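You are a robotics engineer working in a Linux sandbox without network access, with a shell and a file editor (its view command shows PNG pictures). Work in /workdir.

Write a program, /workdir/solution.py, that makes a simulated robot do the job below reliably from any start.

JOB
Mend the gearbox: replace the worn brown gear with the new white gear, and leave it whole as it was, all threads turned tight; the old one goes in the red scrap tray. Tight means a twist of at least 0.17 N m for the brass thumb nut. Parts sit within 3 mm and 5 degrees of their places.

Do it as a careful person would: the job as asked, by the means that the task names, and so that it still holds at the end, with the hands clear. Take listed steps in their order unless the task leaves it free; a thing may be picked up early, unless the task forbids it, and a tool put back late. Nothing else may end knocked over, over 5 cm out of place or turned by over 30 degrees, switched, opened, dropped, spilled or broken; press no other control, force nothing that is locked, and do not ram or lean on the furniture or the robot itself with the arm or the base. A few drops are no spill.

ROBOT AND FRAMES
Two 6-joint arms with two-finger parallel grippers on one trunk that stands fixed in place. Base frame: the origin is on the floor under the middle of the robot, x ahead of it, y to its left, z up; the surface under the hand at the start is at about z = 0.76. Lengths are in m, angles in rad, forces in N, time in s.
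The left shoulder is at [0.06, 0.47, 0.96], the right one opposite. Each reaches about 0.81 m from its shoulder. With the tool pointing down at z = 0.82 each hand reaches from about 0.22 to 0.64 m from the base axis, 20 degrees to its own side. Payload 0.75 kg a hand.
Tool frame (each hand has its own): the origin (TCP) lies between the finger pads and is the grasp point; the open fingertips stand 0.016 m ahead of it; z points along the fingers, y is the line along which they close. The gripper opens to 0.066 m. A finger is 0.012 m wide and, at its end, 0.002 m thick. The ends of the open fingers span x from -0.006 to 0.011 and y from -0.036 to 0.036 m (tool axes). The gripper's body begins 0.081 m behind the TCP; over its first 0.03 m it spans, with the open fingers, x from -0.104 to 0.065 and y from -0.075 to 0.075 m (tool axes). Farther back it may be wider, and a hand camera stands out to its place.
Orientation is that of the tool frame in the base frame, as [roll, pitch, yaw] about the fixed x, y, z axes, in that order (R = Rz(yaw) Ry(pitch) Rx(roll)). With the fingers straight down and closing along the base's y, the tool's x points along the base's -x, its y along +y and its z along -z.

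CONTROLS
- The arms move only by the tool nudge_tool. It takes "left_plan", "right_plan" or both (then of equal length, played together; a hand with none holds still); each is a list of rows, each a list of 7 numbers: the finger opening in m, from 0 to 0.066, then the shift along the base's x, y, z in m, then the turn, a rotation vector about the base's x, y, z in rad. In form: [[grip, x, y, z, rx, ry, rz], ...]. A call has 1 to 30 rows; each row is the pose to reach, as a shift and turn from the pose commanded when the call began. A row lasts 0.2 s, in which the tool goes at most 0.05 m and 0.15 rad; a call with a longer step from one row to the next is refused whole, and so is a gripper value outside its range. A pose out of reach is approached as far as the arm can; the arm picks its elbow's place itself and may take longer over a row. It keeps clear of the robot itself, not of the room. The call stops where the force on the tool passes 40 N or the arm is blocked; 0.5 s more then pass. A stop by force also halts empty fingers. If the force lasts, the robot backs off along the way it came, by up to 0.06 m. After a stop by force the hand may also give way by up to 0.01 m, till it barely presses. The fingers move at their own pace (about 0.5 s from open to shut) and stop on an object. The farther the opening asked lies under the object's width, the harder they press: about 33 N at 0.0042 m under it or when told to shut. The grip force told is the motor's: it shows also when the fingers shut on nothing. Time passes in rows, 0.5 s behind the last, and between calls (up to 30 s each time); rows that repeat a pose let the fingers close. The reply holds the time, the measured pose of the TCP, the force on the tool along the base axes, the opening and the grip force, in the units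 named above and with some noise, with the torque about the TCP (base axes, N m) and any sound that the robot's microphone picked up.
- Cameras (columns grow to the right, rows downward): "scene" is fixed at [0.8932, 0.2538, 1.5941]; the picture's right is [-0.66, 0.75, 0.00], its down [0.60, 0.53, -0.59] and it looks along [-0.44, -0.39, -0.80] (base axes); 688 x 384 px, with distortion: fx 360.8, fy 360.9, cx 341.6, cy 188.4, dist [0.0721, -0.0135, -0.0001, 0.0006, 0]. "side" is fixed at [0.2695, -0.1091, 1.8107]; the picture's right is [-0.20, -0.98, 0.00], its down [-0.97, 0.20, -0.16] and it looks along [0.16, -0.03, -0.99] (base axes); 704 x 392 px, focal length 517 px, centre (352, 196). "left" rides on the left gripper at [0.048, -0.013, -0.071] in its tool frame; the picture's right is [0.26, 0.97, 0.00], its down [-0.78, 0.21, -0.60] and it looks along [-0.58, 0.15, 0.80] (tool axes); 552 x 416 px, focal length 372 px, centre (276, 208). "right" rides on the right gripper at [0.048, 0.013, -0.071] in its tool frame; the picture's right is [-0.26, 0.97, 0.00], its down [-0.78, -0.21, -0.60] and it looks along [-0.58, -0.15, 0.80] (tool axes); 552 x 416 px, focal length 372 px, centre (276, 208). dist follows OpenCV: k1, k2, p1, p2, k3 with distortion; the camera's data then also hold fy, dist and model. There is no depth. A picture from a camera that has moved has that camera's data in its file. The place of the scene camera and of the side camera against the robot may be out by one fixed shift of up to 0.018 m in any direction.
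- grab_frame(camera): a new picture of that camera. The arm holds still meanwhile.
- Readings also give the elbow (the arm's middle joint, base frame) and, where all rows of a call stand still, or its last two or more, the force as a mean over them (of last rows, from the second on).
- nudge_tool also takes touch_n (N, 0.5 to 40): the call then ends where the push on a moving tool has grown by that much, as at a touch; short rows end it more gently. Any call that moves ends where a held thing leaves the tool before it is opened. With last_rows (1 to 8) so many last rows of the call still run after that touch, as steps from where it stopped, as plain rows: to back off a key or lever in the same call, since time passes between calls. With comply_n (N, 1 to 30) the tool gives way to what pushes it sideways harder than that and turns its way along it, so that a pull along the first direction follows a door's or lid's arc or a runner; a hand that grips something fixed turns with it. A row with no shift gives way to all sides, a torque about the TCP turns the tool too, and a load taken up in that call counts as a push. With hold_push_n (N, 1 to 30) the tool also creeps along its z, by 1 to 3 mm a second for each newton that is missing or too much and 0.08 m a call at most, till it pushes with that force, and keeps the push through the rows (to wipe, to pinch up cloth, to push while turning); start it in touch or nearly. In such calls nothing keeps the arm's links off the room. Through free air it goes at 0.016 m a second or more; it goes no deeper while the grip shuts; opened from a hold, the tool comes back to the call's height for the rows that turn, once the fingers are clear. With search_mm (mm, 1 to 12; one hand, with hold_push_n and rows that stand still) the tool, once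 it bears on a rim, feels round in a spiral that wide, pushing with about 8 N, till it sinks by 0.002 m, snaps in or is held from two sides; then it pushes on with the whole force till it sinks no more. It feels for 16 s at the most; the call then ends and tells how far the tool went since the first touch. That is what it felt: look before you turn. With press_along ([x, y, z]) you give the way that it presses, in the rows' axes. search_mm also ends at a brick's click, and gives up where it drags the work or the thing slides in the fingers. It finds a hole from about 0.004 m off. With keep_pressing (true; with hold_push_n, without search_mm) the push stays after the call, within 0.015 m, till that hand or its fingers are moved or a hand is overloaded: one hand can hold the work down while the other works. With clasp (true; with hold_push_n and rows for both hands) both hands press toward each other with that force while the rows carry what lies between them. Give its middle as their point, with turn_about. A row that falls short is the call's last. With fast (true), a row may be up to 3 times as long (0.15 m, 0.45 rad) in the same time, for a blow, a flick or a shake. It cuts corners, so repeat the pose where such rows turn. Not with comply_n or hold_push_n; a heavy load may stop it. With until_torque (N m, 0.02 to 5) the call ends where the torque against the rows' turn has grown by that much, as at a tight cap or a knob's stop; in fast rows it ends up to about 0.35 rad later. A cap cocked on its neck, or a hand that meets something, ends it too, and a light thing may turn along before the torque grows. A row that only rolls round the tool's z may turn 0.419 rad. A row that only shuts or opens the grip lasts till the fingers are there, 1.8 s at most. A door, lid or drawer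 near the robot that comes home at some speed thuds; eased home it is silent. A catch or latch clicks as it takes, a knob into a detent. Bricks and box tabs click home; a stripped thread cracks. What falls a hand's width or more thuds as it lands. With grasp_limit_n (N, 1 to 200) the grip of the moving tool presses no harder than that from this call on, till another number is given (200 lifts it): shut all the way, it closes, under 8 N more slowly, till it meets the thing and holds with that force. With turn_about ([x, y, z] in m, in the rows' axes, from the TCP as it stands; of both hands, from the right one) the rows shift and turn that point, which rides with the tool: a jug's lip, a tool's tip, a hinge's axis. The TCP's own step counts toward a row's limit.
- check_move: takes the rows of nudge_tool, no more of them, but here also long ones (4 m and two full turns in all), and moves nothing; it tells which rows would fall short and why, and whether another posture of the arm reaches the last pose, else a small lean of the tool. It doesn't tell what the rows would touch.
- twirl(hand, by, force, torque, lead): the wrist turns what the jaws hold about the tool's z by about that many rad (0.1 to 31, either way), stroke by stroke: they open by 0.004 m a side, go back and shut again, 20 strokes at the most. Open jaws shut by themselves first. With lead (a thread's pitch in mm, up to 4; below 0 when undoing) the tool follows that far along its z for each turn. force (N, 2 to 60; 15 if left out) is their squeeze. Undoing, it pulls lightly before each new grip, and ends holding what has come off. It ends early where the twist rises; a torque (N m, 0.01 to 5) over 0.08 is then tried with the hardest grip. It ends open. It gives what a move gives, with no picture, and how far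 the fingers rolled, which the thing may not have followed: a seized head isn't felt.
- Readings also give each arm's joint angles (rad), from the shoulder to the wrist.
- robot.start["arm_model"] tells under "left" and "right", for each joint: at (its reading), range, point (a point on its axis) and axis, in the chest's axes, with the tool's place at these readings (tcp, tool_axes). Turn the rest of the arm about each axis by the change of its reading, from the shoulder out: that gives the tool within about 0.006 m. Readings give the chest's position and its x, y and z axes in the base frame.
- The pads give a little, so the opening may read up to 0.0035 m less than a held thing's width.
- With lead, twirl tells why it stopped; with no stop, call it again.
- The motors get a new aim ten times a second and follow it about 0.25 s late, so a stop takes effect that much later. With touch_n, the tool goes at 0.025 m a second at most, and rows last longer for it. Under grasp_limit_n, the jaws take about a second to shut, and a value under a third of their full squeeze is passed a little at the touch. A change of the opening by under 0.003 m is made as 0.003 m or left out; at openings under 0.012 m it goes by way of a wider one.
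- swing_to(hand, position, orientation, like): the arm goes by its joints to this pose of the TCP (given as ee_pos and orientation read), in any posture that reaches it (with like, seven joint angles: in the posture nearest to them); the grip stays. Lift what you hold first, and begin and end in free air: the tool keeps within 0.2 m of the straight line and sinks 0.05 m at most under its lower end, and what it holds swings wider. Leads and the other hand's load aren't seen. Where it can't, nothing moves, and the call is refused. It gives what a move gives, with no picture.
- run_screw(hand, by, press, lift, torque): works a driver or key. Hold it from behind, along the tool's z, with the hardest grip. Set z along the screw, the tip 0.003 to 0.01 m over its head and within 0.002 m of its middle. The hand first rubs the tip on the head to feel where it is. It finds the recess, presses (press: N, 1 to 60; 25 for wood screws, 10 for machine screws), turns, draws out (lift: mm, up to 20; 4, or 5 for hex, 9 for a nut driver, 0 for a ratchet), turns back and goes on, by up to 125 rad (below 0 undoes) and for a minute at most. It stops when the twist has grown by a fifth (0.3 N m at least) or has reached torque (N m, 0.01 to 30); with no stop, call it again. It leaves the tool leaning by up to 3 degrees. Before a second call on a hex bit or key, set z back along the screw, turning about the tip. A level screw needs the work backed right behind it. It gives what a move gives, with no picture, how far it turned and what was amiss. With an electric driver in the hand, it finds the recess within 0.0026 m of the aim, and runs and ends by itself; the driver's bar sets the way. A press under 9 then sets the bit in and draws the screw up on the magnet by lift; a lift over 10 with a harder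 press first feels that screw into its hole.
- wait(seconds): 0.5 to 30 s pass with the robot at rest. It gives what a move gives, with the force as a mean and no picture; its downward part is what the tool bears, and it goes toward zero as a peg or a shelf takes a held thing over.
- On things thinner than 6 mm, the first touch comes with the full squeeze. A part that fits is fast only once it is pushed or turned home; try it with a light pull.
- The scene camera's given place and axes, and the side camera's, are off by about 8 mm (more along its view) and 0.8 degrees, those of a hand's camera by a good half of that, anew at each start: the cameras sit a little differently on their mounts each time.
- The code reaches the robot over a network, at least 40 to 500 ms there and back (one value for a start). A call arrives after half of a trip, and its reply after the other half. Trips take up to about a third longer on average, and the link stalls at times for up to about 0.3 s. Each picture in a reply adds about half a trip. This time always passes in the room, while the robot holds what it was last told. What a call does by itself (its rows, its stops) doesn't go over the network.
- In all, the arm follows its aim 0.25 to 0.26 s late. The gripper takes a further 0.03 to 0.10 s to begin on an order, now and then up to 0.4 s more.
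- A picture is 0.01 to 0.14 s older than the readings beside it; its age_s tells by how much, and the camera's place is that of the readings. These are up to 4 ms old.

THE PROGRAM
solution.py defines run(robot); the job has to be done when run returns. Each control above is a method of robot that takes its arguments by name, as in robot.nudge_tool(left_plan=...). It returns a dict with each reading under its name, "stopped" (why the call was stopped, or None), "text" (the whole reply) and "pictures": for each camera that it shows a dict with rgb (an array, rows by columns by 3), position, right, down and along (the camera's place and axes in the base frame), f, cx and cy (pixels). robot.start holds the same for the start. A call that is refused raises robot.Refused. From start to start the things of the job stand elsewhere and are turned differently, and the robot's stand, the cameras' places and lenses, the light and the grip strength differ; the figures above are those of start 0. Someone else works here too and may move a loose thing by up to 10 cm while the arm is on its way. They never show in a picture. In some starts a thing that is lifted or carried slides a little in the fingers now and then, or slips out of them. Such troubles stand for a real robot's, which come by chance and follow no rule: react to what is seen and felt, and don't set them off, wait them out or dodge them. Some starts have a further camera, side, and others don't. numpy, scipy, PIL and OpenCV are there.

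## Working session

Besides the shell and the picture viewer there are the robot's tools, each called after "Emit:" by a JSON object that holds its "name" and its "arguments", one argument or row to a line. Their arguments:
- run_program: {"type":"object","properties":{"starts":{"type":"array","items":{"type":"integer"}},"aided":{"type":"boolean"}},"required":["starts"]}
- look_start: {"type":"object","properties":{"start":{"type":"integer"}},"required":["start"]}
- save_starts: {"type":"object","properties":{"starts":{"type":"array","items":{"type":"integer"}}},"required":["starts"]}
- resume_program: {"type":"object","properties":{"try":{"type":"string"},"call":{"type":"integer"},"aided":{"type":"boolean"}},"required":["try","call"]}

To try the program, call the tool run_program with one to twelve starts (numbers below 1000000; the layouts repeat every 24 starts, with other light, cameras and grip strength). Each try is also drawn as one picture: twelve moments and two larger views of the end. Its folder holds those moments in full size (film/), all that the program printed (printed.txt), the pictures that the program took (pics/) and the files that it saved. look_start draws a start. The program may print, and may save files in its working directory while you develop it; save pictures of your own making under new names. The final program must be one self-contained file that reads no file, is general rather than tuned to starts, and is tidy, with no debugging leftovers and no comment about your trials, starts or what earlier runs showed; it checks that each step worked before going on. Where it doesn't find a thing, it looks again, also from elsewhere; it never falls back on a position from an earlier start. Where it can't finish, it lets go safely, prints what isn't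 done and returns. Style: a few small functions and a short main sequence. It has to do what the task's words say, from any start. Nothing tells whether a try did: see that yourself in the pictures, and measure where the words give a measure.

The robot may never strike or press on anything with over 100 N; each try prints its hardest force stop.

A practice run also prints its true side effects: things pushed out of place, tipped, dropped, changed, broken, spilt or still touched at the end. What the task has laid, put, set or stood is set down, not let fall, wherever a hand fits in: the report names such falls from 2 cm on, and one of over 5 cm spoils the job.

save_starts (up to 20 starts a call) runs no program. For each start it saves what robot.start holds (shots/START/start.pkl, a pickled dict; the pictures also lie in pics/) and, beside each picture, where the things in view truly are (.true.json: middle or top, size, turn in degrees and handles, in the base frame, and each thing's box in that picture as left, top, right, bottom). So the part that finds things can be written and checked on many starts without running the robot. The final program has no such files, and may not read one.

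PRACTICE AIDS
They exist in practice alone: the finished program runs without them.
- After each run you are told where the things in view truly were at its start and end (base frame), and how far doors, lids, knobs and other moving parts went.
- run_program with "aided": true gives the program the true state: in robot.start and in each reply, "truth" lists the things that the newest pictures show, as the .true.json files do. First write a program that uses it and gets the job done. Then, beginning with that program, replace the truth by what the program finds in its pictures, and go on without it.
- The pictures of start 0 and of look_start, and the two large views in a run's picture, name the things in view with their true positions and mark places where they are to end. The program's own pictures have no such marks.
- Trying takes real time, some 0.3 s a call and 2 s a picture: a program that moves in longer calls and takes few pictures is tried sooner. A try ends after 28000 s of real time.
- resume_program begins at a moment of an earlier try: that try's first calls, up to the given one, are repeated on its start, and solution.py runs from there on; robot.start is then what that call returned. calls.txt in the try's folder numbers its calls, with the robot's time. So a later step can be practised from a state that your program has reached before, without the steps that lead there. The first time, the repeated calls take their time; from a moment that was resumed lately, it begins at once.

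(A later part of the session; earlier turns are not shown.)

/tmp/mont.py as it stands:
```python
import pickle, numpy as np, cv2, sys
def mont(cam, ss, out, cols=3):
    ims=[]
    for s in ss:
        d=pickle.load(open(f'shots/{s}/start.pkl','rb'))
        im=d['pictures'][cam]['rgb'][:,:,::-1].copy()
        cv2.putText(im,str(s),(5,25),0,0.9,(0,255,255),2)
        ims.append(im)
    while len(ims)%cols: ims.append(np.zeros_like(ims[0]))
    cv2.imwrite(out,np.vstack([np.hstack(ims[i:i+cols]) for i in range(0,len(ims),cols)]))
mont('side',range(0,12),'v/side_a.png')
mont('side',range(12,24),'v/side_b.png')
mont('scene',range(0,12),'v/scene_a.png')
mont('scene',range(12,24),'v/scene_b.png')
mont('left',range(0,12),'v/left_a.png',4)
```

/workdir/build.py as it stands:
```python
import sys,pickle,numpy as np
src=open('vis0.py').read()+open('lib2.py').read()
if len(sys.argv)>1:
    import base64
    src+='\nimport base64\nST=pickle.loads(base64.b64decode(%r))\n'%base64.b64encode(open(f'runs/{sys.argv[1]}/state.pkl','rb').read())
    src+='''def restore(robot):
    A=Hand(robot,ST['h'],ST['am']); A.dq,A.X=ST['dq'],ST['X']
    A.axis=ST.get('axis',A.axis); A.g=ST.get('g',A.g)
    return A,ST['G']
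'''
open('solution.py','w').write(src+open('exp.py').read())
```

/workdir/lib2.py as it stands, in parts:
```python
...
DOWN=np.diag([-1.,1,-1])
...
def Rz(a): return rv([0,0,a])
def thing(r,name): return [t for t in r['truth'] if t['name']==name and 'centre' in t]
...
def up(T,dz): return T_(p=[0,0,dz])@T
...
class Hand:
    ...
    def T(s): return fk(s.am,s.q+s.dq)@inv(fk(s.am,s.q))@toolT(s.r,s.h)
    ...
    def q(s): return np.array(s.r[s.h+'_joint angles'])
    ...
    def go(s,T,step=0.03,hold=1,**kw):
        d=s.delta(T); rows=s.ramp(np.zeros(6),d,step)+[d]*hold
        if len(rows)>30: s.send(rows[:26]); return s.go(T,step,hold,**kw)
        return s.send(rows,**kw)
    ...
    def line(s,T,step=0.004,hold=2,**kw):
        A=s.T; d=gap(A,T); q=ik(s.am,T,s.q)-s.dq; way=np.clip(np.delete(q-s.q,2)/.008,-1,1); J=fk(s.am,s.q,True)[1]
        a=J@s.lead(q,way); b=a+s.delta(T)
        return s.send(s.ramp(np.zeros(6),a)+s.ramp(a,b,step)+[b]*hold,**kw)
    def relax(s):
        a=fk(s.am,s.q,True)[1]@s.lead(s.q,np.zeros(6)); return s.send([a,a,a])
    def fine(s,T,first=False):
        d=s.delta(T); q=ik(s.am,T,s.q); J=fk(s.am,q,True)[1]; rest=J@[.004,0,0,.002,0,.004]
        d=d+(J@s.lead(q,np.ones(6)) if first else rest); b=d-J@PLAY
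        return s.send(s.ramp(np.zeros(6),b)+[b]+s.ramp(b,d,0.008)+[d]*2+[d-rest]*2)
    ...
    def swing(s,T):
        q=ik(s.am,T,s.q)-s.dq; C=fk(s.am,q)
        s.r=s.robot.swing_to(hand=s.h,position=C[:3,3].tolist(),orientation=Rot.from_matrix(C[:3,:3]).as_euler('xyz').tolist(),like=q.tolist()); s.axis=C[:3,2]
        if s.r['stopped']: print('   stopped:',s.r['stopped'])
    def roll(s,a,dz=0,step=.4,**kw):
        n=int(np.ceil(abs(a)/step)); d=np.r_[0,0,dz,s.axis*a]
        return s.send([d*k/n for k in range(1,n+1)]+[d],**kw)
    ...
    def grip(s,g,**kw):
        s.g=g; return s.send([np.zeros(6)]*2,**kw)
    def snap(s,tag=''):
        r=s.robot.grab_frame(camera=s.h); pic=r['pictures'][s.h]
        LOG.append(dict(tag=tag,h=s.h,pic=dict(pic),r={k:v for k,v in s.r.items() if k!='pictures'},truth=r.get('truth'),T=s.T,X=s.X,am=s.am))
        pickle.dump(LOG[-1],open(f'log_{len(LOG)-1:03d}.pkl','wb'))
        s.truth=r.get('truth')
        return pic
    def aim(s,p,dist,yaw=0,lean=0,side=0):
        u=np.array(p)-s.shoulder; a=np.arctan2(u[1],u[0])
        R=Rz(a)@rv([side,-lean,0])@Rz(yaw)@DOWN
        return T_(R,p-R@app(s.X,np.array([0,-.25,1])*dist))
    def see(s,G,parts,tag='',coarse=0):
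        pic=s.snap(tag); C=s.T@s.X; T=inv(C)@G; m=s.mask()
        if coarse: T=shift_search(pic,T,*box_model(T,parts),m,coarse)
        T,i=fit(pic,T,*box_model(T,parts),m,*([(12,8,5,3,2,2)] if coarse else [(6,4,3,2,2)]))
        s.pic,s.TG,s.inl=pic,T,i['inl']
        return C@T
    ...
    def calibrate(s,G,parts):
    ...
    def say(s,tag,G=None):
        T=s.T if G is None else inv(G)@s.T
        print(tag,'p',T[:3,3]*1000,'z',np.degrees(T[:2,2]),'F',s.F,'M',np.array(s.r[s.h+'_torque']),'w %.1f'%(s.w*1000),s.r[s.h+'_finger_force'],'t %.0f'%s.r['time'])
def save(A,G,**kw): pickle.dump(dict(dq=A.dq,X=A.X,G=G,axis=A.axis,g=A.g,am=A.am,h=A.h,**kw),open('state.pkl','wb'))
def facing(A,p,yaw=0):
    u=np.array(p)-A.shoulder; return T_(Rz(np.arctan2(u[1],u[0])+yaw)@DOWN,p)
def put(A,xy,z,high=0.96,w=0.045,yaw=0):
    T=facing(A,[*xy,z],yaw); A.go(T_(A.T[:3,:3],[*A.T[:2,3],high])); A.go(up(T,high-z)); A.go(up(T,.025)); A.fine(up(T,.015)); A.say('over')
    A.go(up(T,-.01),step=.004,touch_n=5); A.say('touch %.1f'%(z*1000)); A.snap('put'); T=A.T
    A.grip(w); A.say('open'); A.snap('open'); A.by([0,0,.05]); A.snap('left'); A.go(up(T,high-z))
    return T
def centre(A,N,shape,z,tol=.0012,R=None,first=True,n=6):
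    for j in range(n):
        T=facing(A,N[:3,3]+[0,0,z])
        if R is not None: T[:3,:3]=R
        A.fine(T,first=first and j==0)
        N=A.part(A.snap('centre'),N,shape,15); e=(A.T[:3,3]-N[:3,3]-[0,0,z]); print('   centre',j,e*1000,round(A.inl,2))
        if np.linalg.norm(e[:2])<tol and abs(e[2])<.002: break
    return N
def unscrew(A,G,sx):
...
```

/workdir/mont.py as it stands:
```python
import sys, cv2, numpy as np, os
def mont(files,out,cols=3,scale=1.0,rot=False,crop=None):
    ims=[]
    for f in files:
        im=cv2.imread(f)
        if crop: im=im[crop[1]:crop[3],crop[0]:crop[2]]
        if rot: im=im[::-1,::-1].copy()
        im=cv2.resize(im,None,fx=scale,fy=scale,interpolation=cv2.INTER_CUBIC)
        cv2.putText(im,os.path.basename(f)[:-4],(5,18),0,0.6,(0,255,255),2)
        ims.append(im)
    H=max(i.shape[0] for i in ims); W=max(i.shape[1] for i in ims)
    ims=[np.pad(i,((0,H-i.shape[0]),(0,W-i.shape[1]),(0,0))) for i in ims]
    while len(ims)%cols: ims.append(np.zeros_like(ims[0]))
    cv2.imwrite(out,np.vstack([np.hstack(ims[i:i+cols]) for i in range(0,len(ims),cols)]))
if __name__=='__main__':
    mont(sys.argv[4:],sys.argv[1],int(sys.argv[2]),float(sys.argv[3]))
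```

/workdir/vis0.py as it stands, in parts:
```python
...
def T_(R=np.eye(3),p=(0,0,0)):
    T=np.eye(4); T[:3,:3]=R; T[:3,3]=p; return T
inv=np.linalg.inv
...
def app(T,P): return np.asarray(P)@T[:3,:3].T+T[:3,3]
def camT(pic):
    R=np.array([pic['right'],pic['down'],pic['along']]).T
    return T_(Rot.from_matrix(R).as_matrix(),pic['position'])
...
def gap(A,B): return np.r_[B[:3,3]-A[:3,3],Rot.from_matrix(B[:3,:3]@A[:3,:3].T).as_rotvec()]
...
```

View /workdir/v/a.png

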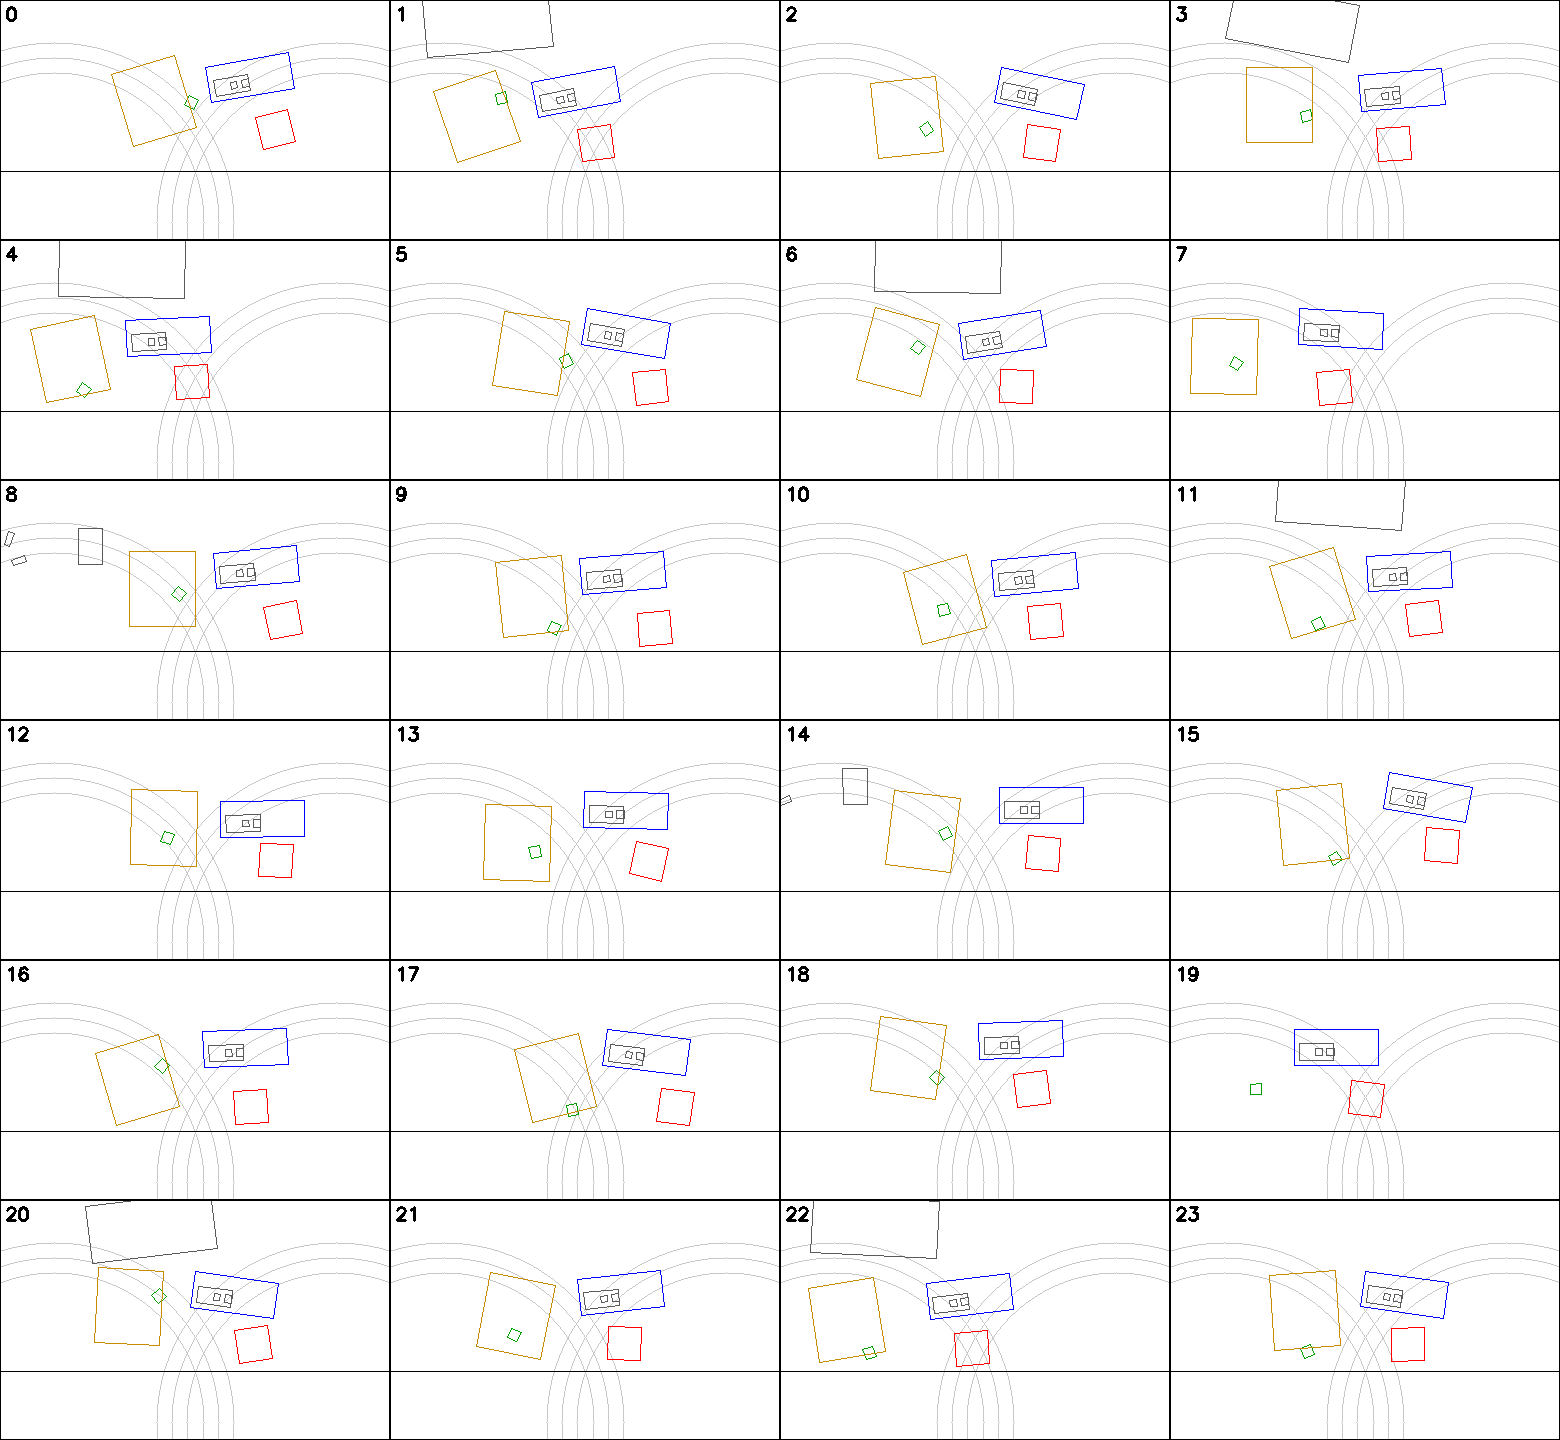

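```bash
cd /workdir; cat > /tmp/o1.py <<'EOF'
import sys; sys.path.insert(0,'/workdir')
from vis0 import *
import pickle
def ortho(pic,z=.76,res=.0015):
    x=np.arange(.95,.15,-res); y=np.arange(.85,-.85,-res); P=np.stack(np.broadcast_arrays(x[:,None],y[None],z),-1)
    Pc=app(inv(camT(pic)),P); n=Pc[...,:2]/Pc[...,2:]; r2=(n**2).sum(-1,keepdims=True)
    k=pic.get('dist',np.zeros(5)); n=n*(1+k[0]*r2+k[1]*r2**2); uv=(n*pic['f']+[pic['cx']-.5,pic['cy']-.5]).astype(np.float32); uv[(Pc[...,2]<0)|(r2[...,0]>2)]=-9
    return cv2.remap(pic['rgb'],uv[...,0],uv[...,1],cv2.INTER_CUBIC)
if __name__=='__main__':
  ims=[]
  for s in (0,3,8,15,16,21):
    st=pickle.load(open(f'shots/{s}/start.pkl','rb')); im=ortho(st['pictures'].get('side',st['pictures']['scene']))[:,:,::-1].copy()
    for x in np.arange(.2,.95,.1): cv2.line(im,(0,int((.95-x)/.0015)),(2000,int((.95-x)/.0015)),(0,255,255) if abs(x-.6)<.01 else (120,120,120))
    for y in np.arange(-.8,.85,.2): cv2.line(im,(int((.85-y)/.0015),0),(int((.85-y)/.0015),900),(0,255,255) if abs(y)<.01 else (120,120,120))
    ims.append(cv2.resize(im,None,fx=.8,fy=.8,interpolation=cv2.INTER_AREA))
  cv2.imwrite('v/a.png',np.vstack([np.hstack(ims[i:i+2]) for i in (0,2,4)]))
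EOF
python /tmp/o1.py
```

```text
(no output)
```

View /workdir/v/a.png

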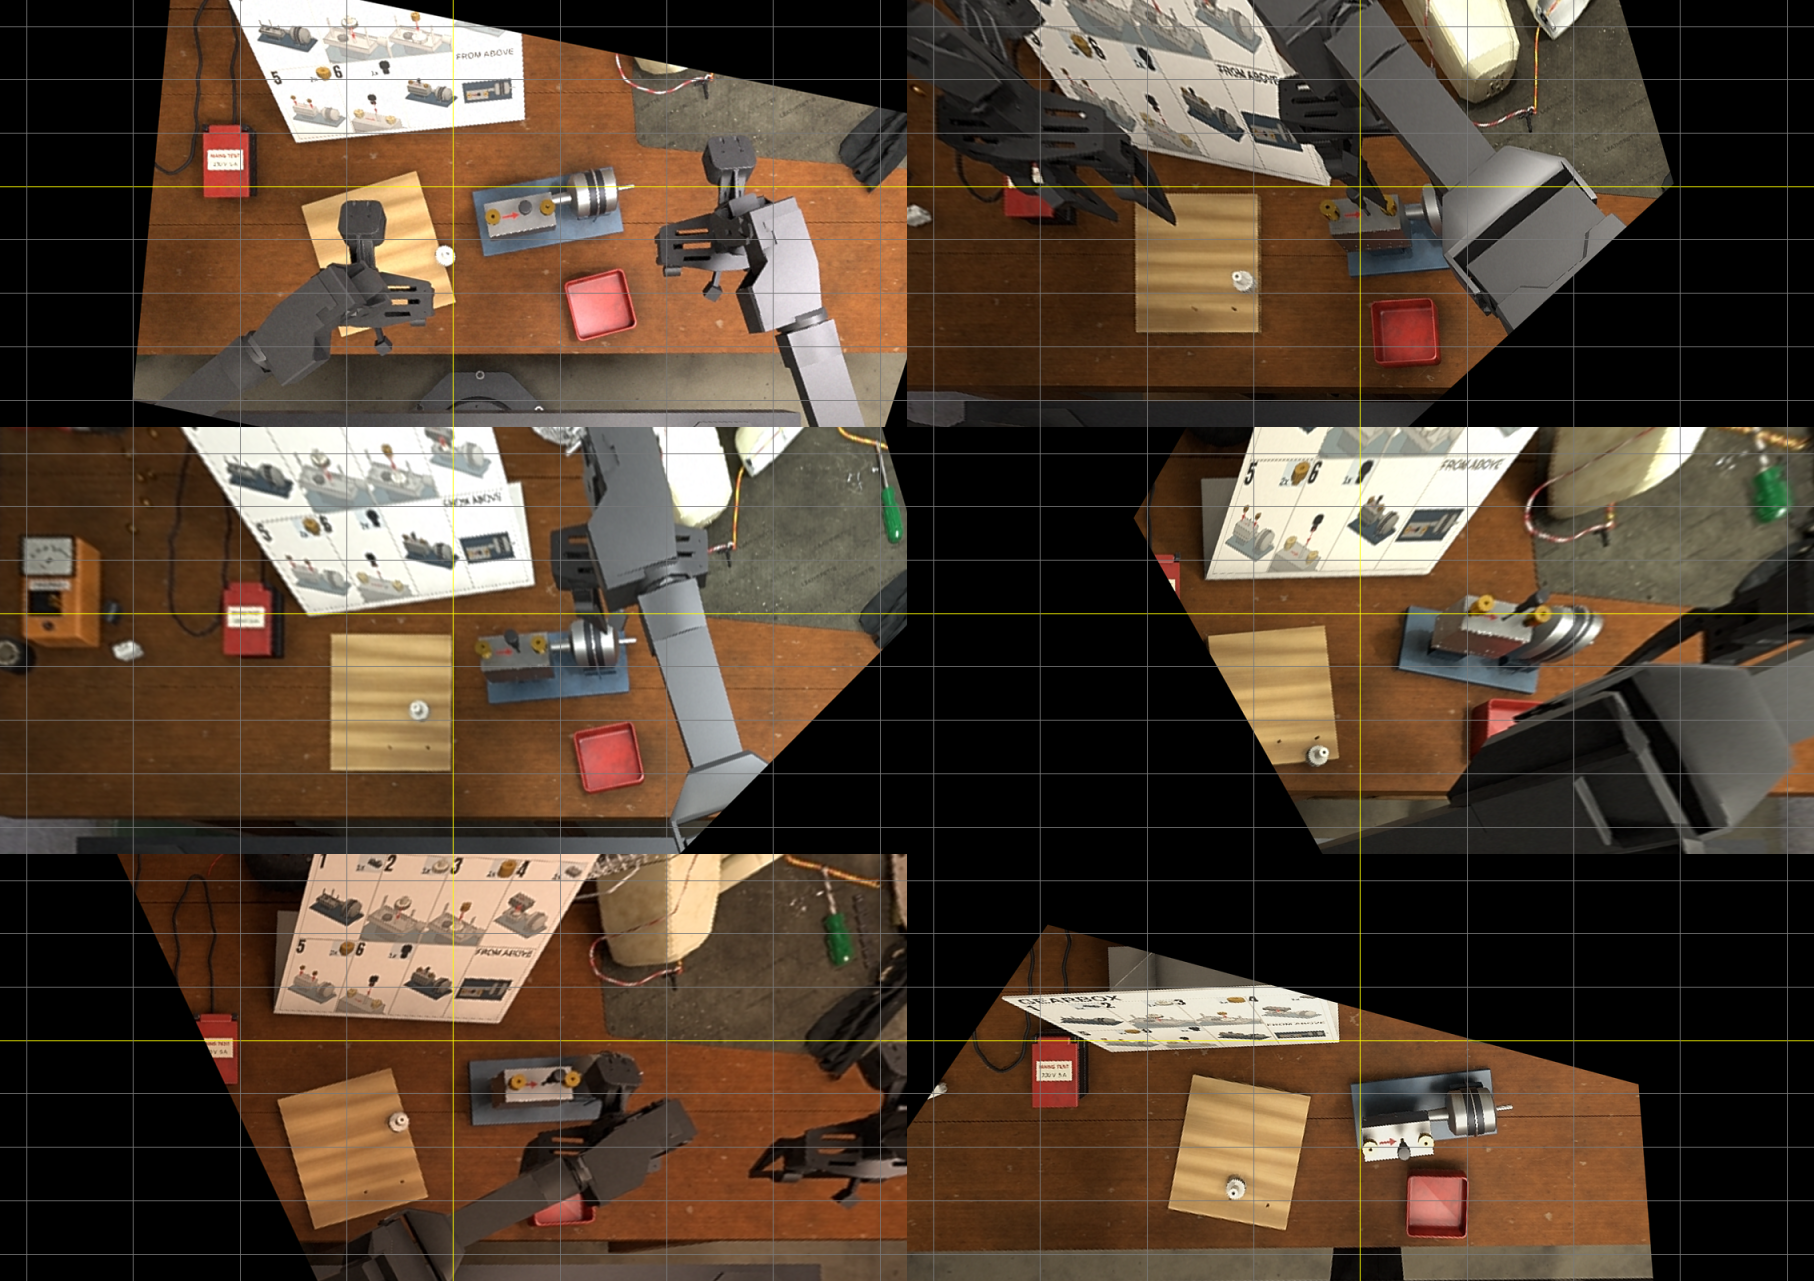

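```bash
cd /workdir; cat > exp.py <<'EOF'
KNOB=([(.007,0,.012),(.01075,.0135,.025)],0)
def run(robot):
    cov=thing(robot.start,'gearbox cover')[0]
    c=np.array(cov['centre']); G=T_(Rz(np.radians(cov['yaw'])),[c[0],c[1],.846])
    h='left' if c[1]>0.03 else 'right'; sg=1 if h=='left' else -1
    O=Hand(robot,'right' if h=='left' else 'left'); O.go(T_(DOWN,[0.3,-sg*0.42,1.1]))
    A=Hand(robot,h); parts={'cover','knob',('nut',1),('nut',-1)}
    A.swing(A.aim(G[:3,3],.26))
    G=A.calibrate(G,parts)
    C=lambda z,x=0:G@T_(Rz(np.pi)@DOWN,[x,0,z])
    A.g=.066; A.go(C(.07)); A.fine(C(.04),True); G=A.see(G,parts); A.fine(C(.025)); G=A.see(G,parts); A.say('hover',G)
    A.line(C(0)); A.say('down',G); A.grip(0); A.say('grip',G); A.relax(); goal=T_(p=[0,-.09,0])@A.T; G0=G; H=inv(A.T)@G
    for k in range(3): A.go(goal,step=.008); A.say('slide',G); print(gap(A.T,goal)*1000)
    A.relax(); A.say('relax',G); G=A.T@H; A.grip(.066); A.say('open',G); A.line(up(A.T,.07)); G=A.see(G,parts,'',20); print('moved',gap(G0,G)*1000)
    A.g=.045; N=G@T_(p=[.008,0,.018]); A.go(facing(A,N[:3,3]+[0,0,.06])); N=centre(A,N,KNOB,.045,.003); N=centre(A,N,KNOB,.027,first=False)
    A.grip(0); A.line(up(A.T,.035)); A.say('knob',G)
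    put(A,(.33,-.36),.76+.027,.93)
    A.go(A.aim(G[:3,3],.17)); G=A.see(G,{'cover',('nut',-1),('nut',1)},'box',30)
    unscrew(A,G,1); A.roll(-A.q[6]); put(A,(.33,-.44),.76+.024,.93)
    A.go(A.aim(G[:3,3],.17)); G=A.see(G,{'cover',('nut',-1)},'box',30)
    unscrew(A,G,-1); A.roll(-A.q[6]); put(A,(.33,-.52),.76+.024,.93)
    A.g=.066
    for yaw,lean,side in ((.5,.4,.3),(-.5,.4,-.2),(.9,0,0)):
        A.go(A.aim(G[:3,3],.17,yaw,lean,side)); G=A.see(G,{'cover'},'box',30)
    A.go(C(.05)); A.fine(C(.04),True); G=A.see(G,{'cover'}); A.fine(C(.025)); G=A.see(G,{'cover'}); A.say('hover',G)
    A.line(C(0)); A.say('down',G); A.grip(0); A.say('grip',G); A.snap('grip')
    A.line(C(.075)); A.say('lift',G)
    R=A.T[:3,:3]; T=T_(R,[.33,-.07,.79]); A.go(up(T,.13)); A.go(up(T,.025)); A.fine(up(T,.012),True)
    A.go(up(T,-.01),step=.004,touch_n=5); A.say('touch'); A.grip(.066); A.line(up(A.T,.04)); A.snap('cover'); A.go(up(T,.15))
    for dist,yaw,lean,side in ((.17,0,0,0),(.15,.5,.4,.3),(.15,-.5,.4,-.2),(.15,.9,0,0),(.15,-.6,-.3,0),(.16,-.7,.6,0),(.15,1.6,.3,0),(.15,-1.8,.3,0),(.15,2.6,.3,0)):
        A.go(A.aim(app(G,[0,0,-.01]),dist,yaw,lean,side),hold=2); A.snap('inside')
    print([t for t in A.truth if abs(t.get('centre',[0])[0]-.48)<.03])
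    A.go(A.aim(G[:3,3],.17)); save(A,G)
EOF
python build.py
```

```text
(no output)
```

Emit:
{"name": "run_program", "arguments": {
  "starts": [2],
  "aided": true
}}

```text
start 2: the program ran to its end; ended at 468 s after 276 calls; force stops 0; side effects: none; picture: runs/016_start2/film.png
truly, at the start (base frame, m): motor on its service plate middle [0.488, -0.214, 0.818], turned -102.0 degrees; new white gear middle [0.37, 0.162, 0.779], turned 35.0 degrees; gearbox cover middle [0.487, -0.147, 0.831], turned -102.0 degrees; brass thumb nut middle [0.496, -0.102, 0.855], turned -102.0 degrees; brass thumb nut middle [0.477, -0.192, 0.855], turned -102.0 degrees; pull knob middle [0.485, -0.155, 0.877], turned -102.0 degrees; red scrap tray top [0.323, -0.223, 0.764], turned -98.0 degrees; red scrap tray middle [0.323, -0.223, 0.774], turned -98.0 degrees; service board middle [0.408, 0.227, 0.768], turned -84.0 degrees
truly, at the end (base frame, m): motor on its service plate middle [0.492, -0.315, 0.818], turned -102.0 degrees; new white gear middle [0.37, 0.162, 0.779], turned 35.0 degrees; clutch collar middle [0.489, -0.256, 0.835], turned -102.0 degrees; gearbox cover middle [0.327, -0.069, 0.775], turned -102.0 degrees; brass thumb nut middle [0.323, -0.523, 0.769], turned 135.0 degrees; brass thumb nut middle [0.322, -0.442, 0.769], turned 161.0 degrees; pull knob middle [0.324, -0.361, 0.773], turned -107.0 degrees; worn brown gear middle [0.489, -0.256, 0.818], turned -102.0 degrees; red scrap tray top [0.323, -0.223, 0.764], turned -98.0 degrees; red scrap tray middle [0.323, -0.223, 0.774], turned -98.0 degrees; red motor lead middle [0.755, -0.297, 0.832]; taped splice middle [0.714, -0.407, 0.765], turned -90.0 degrees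; upper loop-side guard clip middle [0.783, -0.174, 1.06], turned to 80.0 degrees (shut 0.0, open 80.0); fan head middle [0.819, -0.304, 0.861], turned to 0.1 degrees (shut 0.0, open 35.0); yellow swing lead middle [0.797, -0.427, 0.773]; service board middle [0.408, 0.227, 0.768], turned -84.0 degrees
truly, parts that move: test block lid turns from 0 (shut) to 100 (open) degrees: -0 at the start, -0 to -0 on the way, -0 at the end; upper loop-side guard clip turns from 0 (shut) to 80 (open) degrees: 80 at the start, 80 to 80 on the way, 80 at the end; fan head turns from 0 (shut) to 35 (open) degrees: 0.1 at the start, 0.1 to 0.1 on the way, 0.1 at the end; fan rotor turns from 0 (shut) to 360 (open) degrees: -0.1 at the start, -0.1 to -0.1 on the way, -0.1 at the end; fan tilt joint turns from 0 (shut) to 25 (open) degrees: -0 at the start, -0 to -0 on the way, -0 at the end
.79
   centre 1 [2.23 0.48 2.19] 0.8
   centre 2 [-0.07  0.84  0.26] 0.84
   centre 0 [-0.68  0.04 -0.71] 0.68
0 [ 1.95 -0.03 -2.24]
   centre 0 [-1.7  -1.24 -3.93] 0.78
   centre 1 [ 0.24 -0.4   0.56] 0.69
1 [4.03 0.39 1.94]
   centre 0 [ 0.08 -0.93  0.02] 0.72
2 [ 0.64 -1.08 -3.98]
   centre 0 [-0.94 -2.22 -2.33] 0.78
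   centre 1 [-0.17  0.23 -1.26] 0.81
3 [ 0.79 -0.53 -3.85]
   centre 0 [ 0.47 -2.46 -0.61] 0.82
   centre 1 [-0.99 -0.11 -0.84] 0.91
4 [ 1.54 -0.    0.38]
   centre 0 [ 0.07 -1.94 -0.2 ] 0.81
   centre 1 [ 1.   -0.2  -0.12] 0.79
pull p [-46.09  -1.91  35.86] z [ 1.2  -2.07] F [-14.5  -6.8 -12.9] M [ 0.08 -0.18 -0.12] w 23.8 33.2 t 352
5 [ 4.02 -0.4  -3.5 ]
   centre 0 [ 0.07 -0.78 -2.05] 0.74
   centre 1 [ 0.46 -0.04 -0.19] 0.84
pull p [-45.6   -2.02  44.96] z [ 0.85 -1.1 ] F [-4.7 -2.6 -2.7] M [ 0.03 -0.12 -0.13] w 23.8 33.2 t 373
off p [-47.13  -0.92  71.62] z [ 0.89 -1.21] F [-0.2  0.8 -6.9] M [-0.02 -0.11 -0.14] w 23.8 33.0 t 376
over p [ 330.75 -521.89  798.98] z [ 0.26 -0.1 ] F [ 0.  -0.2  2.4] M [-0.06 -0.06  0.05] w 23.8 32.3 t 387
   stopped: stopped in row 4 (right hand): the force on the tool changed by as much as was asked; the commanded pose now l
touch 784.0 p [ 330.61 -521.94  791.51] z [ 0.26 -0.12] F [-0.6 -0.1  0.4] M [ 0.01 -0.18  0.04] w 23.8 33.0 t 388
open p [ 330.61 -521.94  791.61] z [ 0.14 -0.15] F [-1.3  0.6  0.2] M [-0.01 -0.09  0.03] w 44.7 0.1 t 390
hover p [-0.24  0.63 25.59] z [-0.12  0.18] F [-1.2 -1.   2. ] M [ 0.07  0.03 -0.02] w 65.8 0.0 t 410
down p [ 0.8  -0.52 -0.7 ] z [-0.05 -0.03] F [1.8 1.6 3.5] M [-0.07  0.07  0.01] w 65.8 0.1 t 412
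grip p [ 1.13 -0.75 -1.22] z [ 0.07 -0.26] F [-2.1 -1.   3.8] M [ 0.17 -0.07 -0.01] w 55.1 33.0 t 414
lift p [-3.23  4.05 74.76] z [ 0.2  -0.17] F [ 0.1 -0.6 -6. ] M [ 0.05 -0.11  0.01] w 55.1 32.8 t 419
   stopped: stopped in row 7 (right hand): the force on the tool changed by as much as was asked; the commanded pose now l
touch p [331.92 -70.85 784.97] z [0.08 0.11] F [0.7 1.  0.4] M [-0.02 -0.02 -0.01] w 55.1 33.2 t 428
[{'name': 'motor on its service plate', 'centre': [0.492, -0.315, 0.818], 'size': [0.28, 0.12, 0.116], 'yaw': -102.0, 'tilt': 0, 'foot_top_z': [0.76, 0.876]}, {'name': 'clutch collar', 'centre': [0.489, -0.256, 0.835], 'size': [0.02, 0.02, 0.012], 'yaw': -102.0, 'tilt': 0, 'foot_top_z': [0.829, 0.841]}, {'name': 'worn brown gear', 'centre': [0.489, -0.256, 0.818], 'size': [0.035, 0.035, 0.021], 'yaw': -102.0, 'tilt': 0, 'foot_top_z': [0.808, 0.829]}]
```

```bash
cd /workdir; grep -v '^cal\|^  dq' runs/016_start2/printed.txt | cut -c1-140 | head -70;  python mont.py v/a.png 3 1 $(ls runs/016_start2/pics/*right.png | tail -9)
```

```text
hover p [ 0.01  0.21 25.34] z [-0.15  0.14] F [0.4 0.1 3.5] M [-0.03  0.07  0.05] w 66.1 0.0 t 43
down p [-0.25  0.36  2.33] z [-0.09  0.04] F [ 1.6 -0.6  3.4] M [-0.04  0.12  0.06] w 66.1 0.2 t 46
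grip p [-0.09  0.    1.32] z [ 0.03 -0.07] F [2.1 0.3 5.6] M [-0.03  0.66  0.13] w 55.1 32.5 t 48
slide p [ 36.83 -18.16   3.2 ] z [-3.02 -0.67] F [11.8 28.8 -8.9] M [-0.2   0.16  0.34] w 55.4 33.5 t 52
[ 25.1  -57.18  -1.86 -53.97   3.11 -98.94]
slide p [99.47 26.6   3.54] z [ 0.51 -0.85] F [-12.3   8.3  -9.4] M [ 0.37  0.18 -0.09] w 55.4 33.1 t 55
[ -6.44  13.06  -2.19   5.83 -14.99  34.84]
slide p [99.92 26.67  3.44] z [ 0.24 -0.28] F [ 7.  14.6 -0.2] M [ 0.3   0.95 -0.35] w 55.4 33.0 t 56
[-6.42 13.51 -2.08  2.86 -4.18 32.71]
relax p [100.    26.56   3.52] z [ 0.63 -0.04] F [-8.9  1.6 -5.9] M [ 0.48  0.5  -0.34] w 55.4 33.7 t 57
open p [3.99 4.94 1.08] z [0.52 0.76] F [ 2.2  4.6 -3.7] M [-0.02  0.18 -0.17] w 66.1 0.2 t 58
moved [   6.9  -100.52   -0.1     2.49    3.44  -15.58]
   centre 0 [-3.79 -1.18 -3.4 ] 0.55
   centre 1 [ 0.89 -1.34 -0.78] 0.63
   centre 0 [0.13 0.53 0.8 ] 0.51
knob p [ 7.03  0.27 81.21] z [0.04 0.14] F [ 0.6 -0.6 -5.1] M [ 0.07 -0.02  0.04] w 20.3 33.4 t 79
over p [ 330.46 -360.52  802.06] z [0.09 0.05] F [ 1.2 -0.4  3.3] M [-0.01  0.08  0.05] w 20.3 33.2 t 87
   stopped: stopped in row 7 (right hand): the force on the tool changed by as much as was asked; the commanded pose now l
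touch 787.0 p [ 330.18 -360.53  784.9 ] z [0.06 0.12] F [0.7 1.1 1. ] M [-0.04 -0.04 -0.08] w 20.3 33.3 t 89
open p [ 329.26 -361.28  784.95] z [-0.21 -0.11] F [-2.4  0.4  0.1] M [ 0.   -0.1   0.01] w 45.2 0.0 t 90
   centre 0 [-0.36 -0.52 -0.35] 0.78
   centre 0 [-0.73 -1.69 -0.27] 0.65
   centre 1 [ 0.47  0.01 -2.09] 0.74
   centre 2 [ 0.42  0.45 -0.27] 0.71
0 [ 1.68 -0.06  2.19]
   centre 0 [ 0.43 -0.48 -1.17] 0.75
1 [ 1.97 -0.11  1.24]
   centre 0 [-0.65  0.1  -1.91] 0.75
2 [ 2.03 -0.5  -0.56]
   centre 0 [ 0.37 -0.37  0.72] 0.74
3 [ 3.09 -0.14  3.2 ]
   centre 0 [-2.17 -0.27 -3.11] 0.82
   centre 1 [ 0.42 -0.7  -0.12] 0.79
4 [ 1.42 -0.32 -1.77]
pull p [46.44 -3.82 31.24] z [ 0.95 -2.25] F [ -4.8  -1.5 -15.1] M [ 0.13 -0.2  -0.17] w 23.2 33.3 t 195
5 [ 1.33 -0.52 -4.36]
   centre 0 [ 0.67 -1.11 -0.99] 0.82
   centre 1 [0.26 0.73 0.32] 0.78
pull p [46.72 -3.56 40.26] z [ 1.09 -1.78] F [-1.8 -0.4 -4.7] M [-0.03 -0.12 -0.14] w 23.8 33.3 t 216
off p [46.44 -2.98 62.97] z [ 1.39 -2.24] F [ 0.3  0.6 -5.9] M [-0.02 -0.14 -0.09] w 23.8 33.0 t 219
over p [ 331.03 -441.29  798.54] z [-0.16  0.19] F [1.6 0.  2.3] M [-0.01 -0.08  0.01] w 23.8 33.3 t 229
   stopped: stopped in row 6 (right hand): the force on the tool changed by as much as was asked; the commanded pose now l
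touch 784.0 p [ 330.58 -441.65  786.12] z [-0.54  0.  ] F [-1.1 -0.1  0.7] M [ 0.11 -0.17  0.09] w 23.8 32.8 t 231
open p [ 330.28 -442.11  786.01] z [-0.58 -0.11] F [-0.8 -0.9  0.8] M [ 0.08 -0.06  0.06] w 44.7 0.1 t 232
   centre 0 [-4.78  0.66 -4.74] 0.79
   centre 1 [2.23 0.48 2.19] 0.8
   centre 2 [-0.07  0.84  0.26] 0.84
   centre 0 [-0.68  0.04 -0.71] 0.68
0 [ 1.95 -0.03 -2.24]
   centre 0 [-1.7  -1.24 -3.93] 0.78
   centre 1 [ 0.24 -0.4   0.56] 0.69
1 [4.03 0.39 1.94]
   centre 0 [ 0.08 -0.93  0.02] 0.72
2 [ 0.64 -1.08 -3.98]
   centre 0 [-0.94 -2.22 -2.33] 0.78
   centre 1 [-0.17  0.23 -1.26] 0.81
3 [ 0.79 -0.53 -3.85]
   centre 0 [ 0.47 -2.46 -0.61] 0.82
   centre 1 [-0.99 -0.11 -0.84] 0.91
4 [ 1.54 -0.    0.38]
   centre 0 [ 0.07 -1.94 -0.2 ] 0.81
   centre 1 [ 1.   -0.2  -0.12] 0.79
pull p [-46.09  -1.91  35.86] z [ 1.2  -2.07] F [-14.5  -6.8 -12.9] M [ 0.08 -0.18 -0.12] w 23.8 33.2 t 352
5 [ 4.02 -0.4  -3.5 ]
   centre 0 [ 0.07 -0.78 -2.05] 0.74
   centre 1 [ 0.46 -0.04 -0.19] 0.84
pull p [-45.6   -2.02  44.96] z [ 0.85 -1.1 ] F [-4.7 -2.6 -2.7] M [ 0.03 -0.12 -0.13] w 23.8 33.2 t 373
off p [-47.13  -0.92  71.62] z [ 0.89 -1.21] F [-0.2  0.8 -6.9] M [-0.02 -0.11 -0.14] w 23.8 33.0 t 376
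over p [ 330.75 -521.89  798.98] z [ 0.26 -0.1 ] F [ 0.  -0.2  2.4] M [-0.06 -0.06  0.05] w 23.8 32.3 t 387
   stopped: stopped in row 4 (right hand): the force on the tool changed by as much as was asked; the commanded pose now l
```

View /workdir/v/a.png

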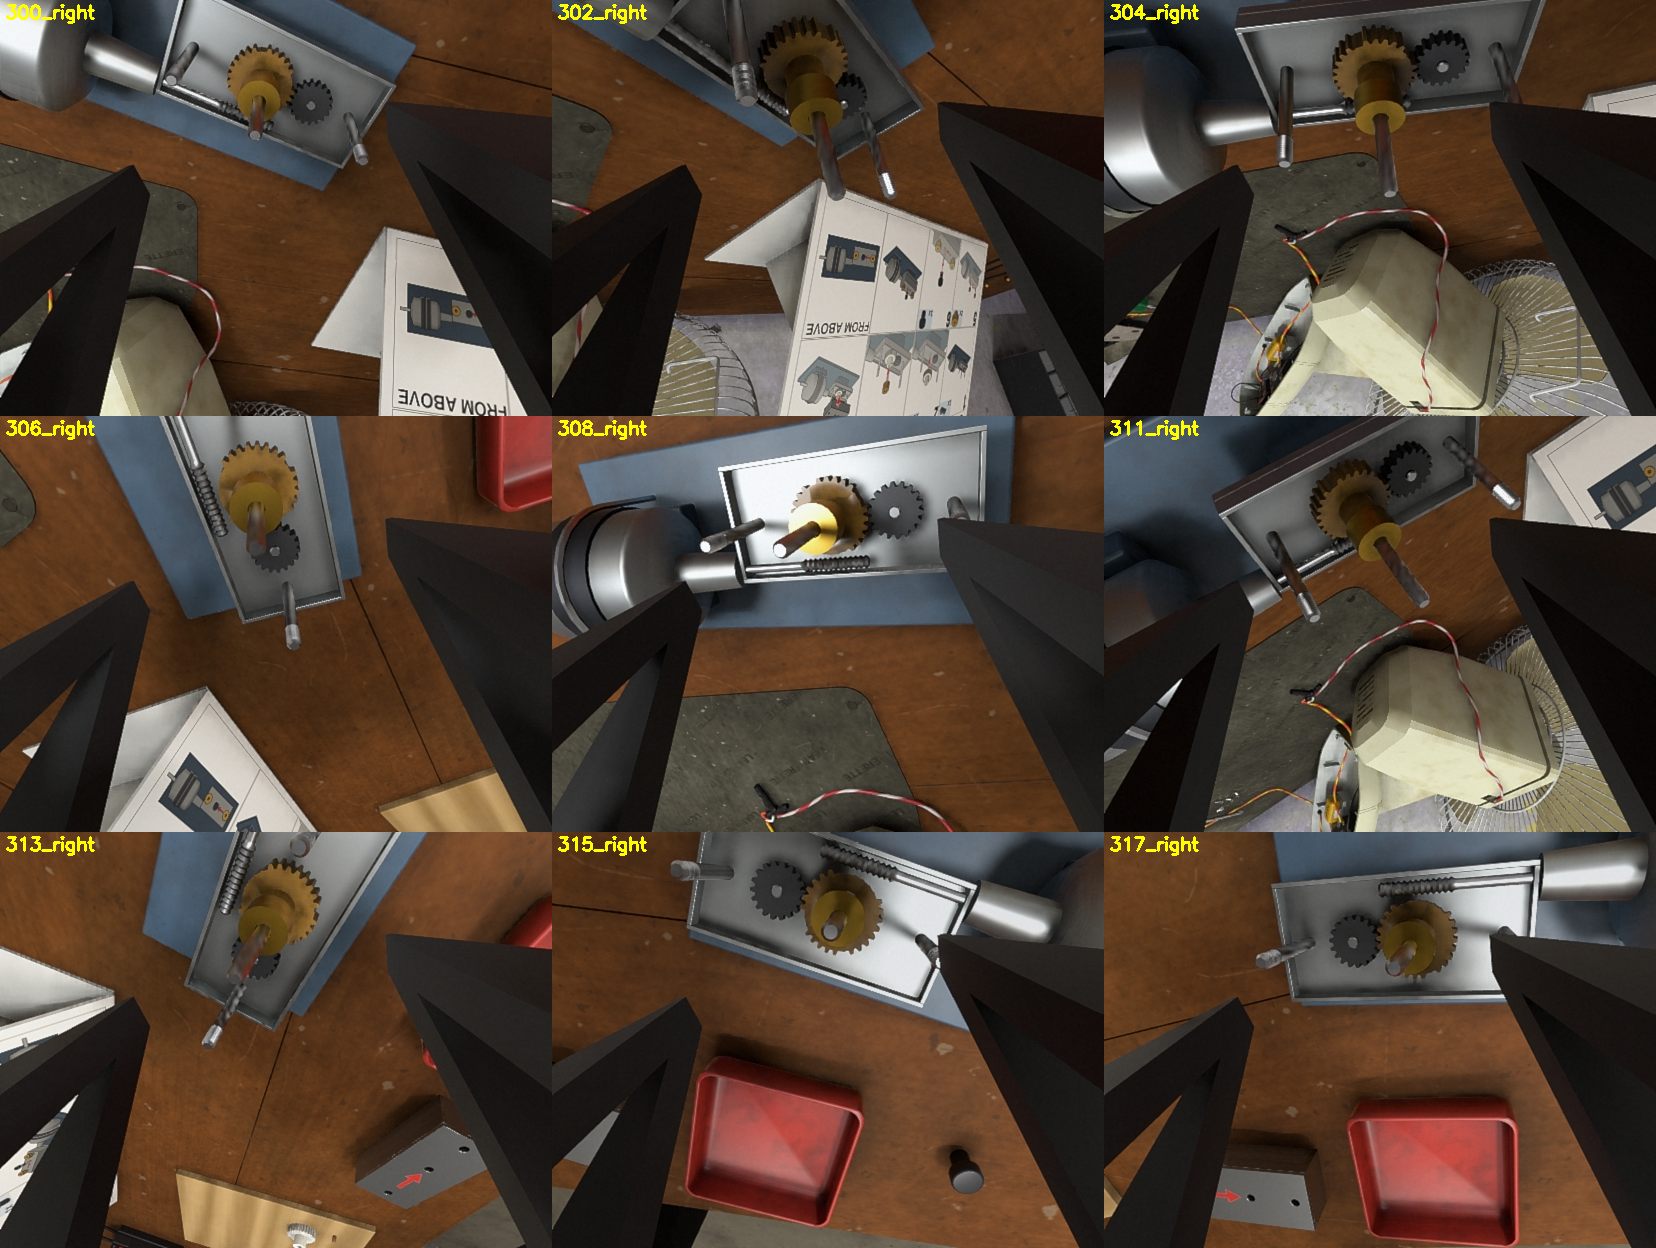

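```bash
cd /workdir; python - <<'EOF'
import cv2,numpy as np
d='runs/016_start2/pics/'
a=[cv2.resize(cv2.imread(d+f)[y:y+230,x:x+300],None,fx=3,fy=3,interpolation=cv2.INTER_CUBIC) for f,x,y in (('304_right.png',120,0),('308_right.png',140,0),('311_right.png',110,0),('315_right.png',130,0))]
cv2.imwrite('v/a.png',np.vstack([np.hstack(a[:2]),np.hstack(a[2:])]))
EOF
```

```text
(no output)
```

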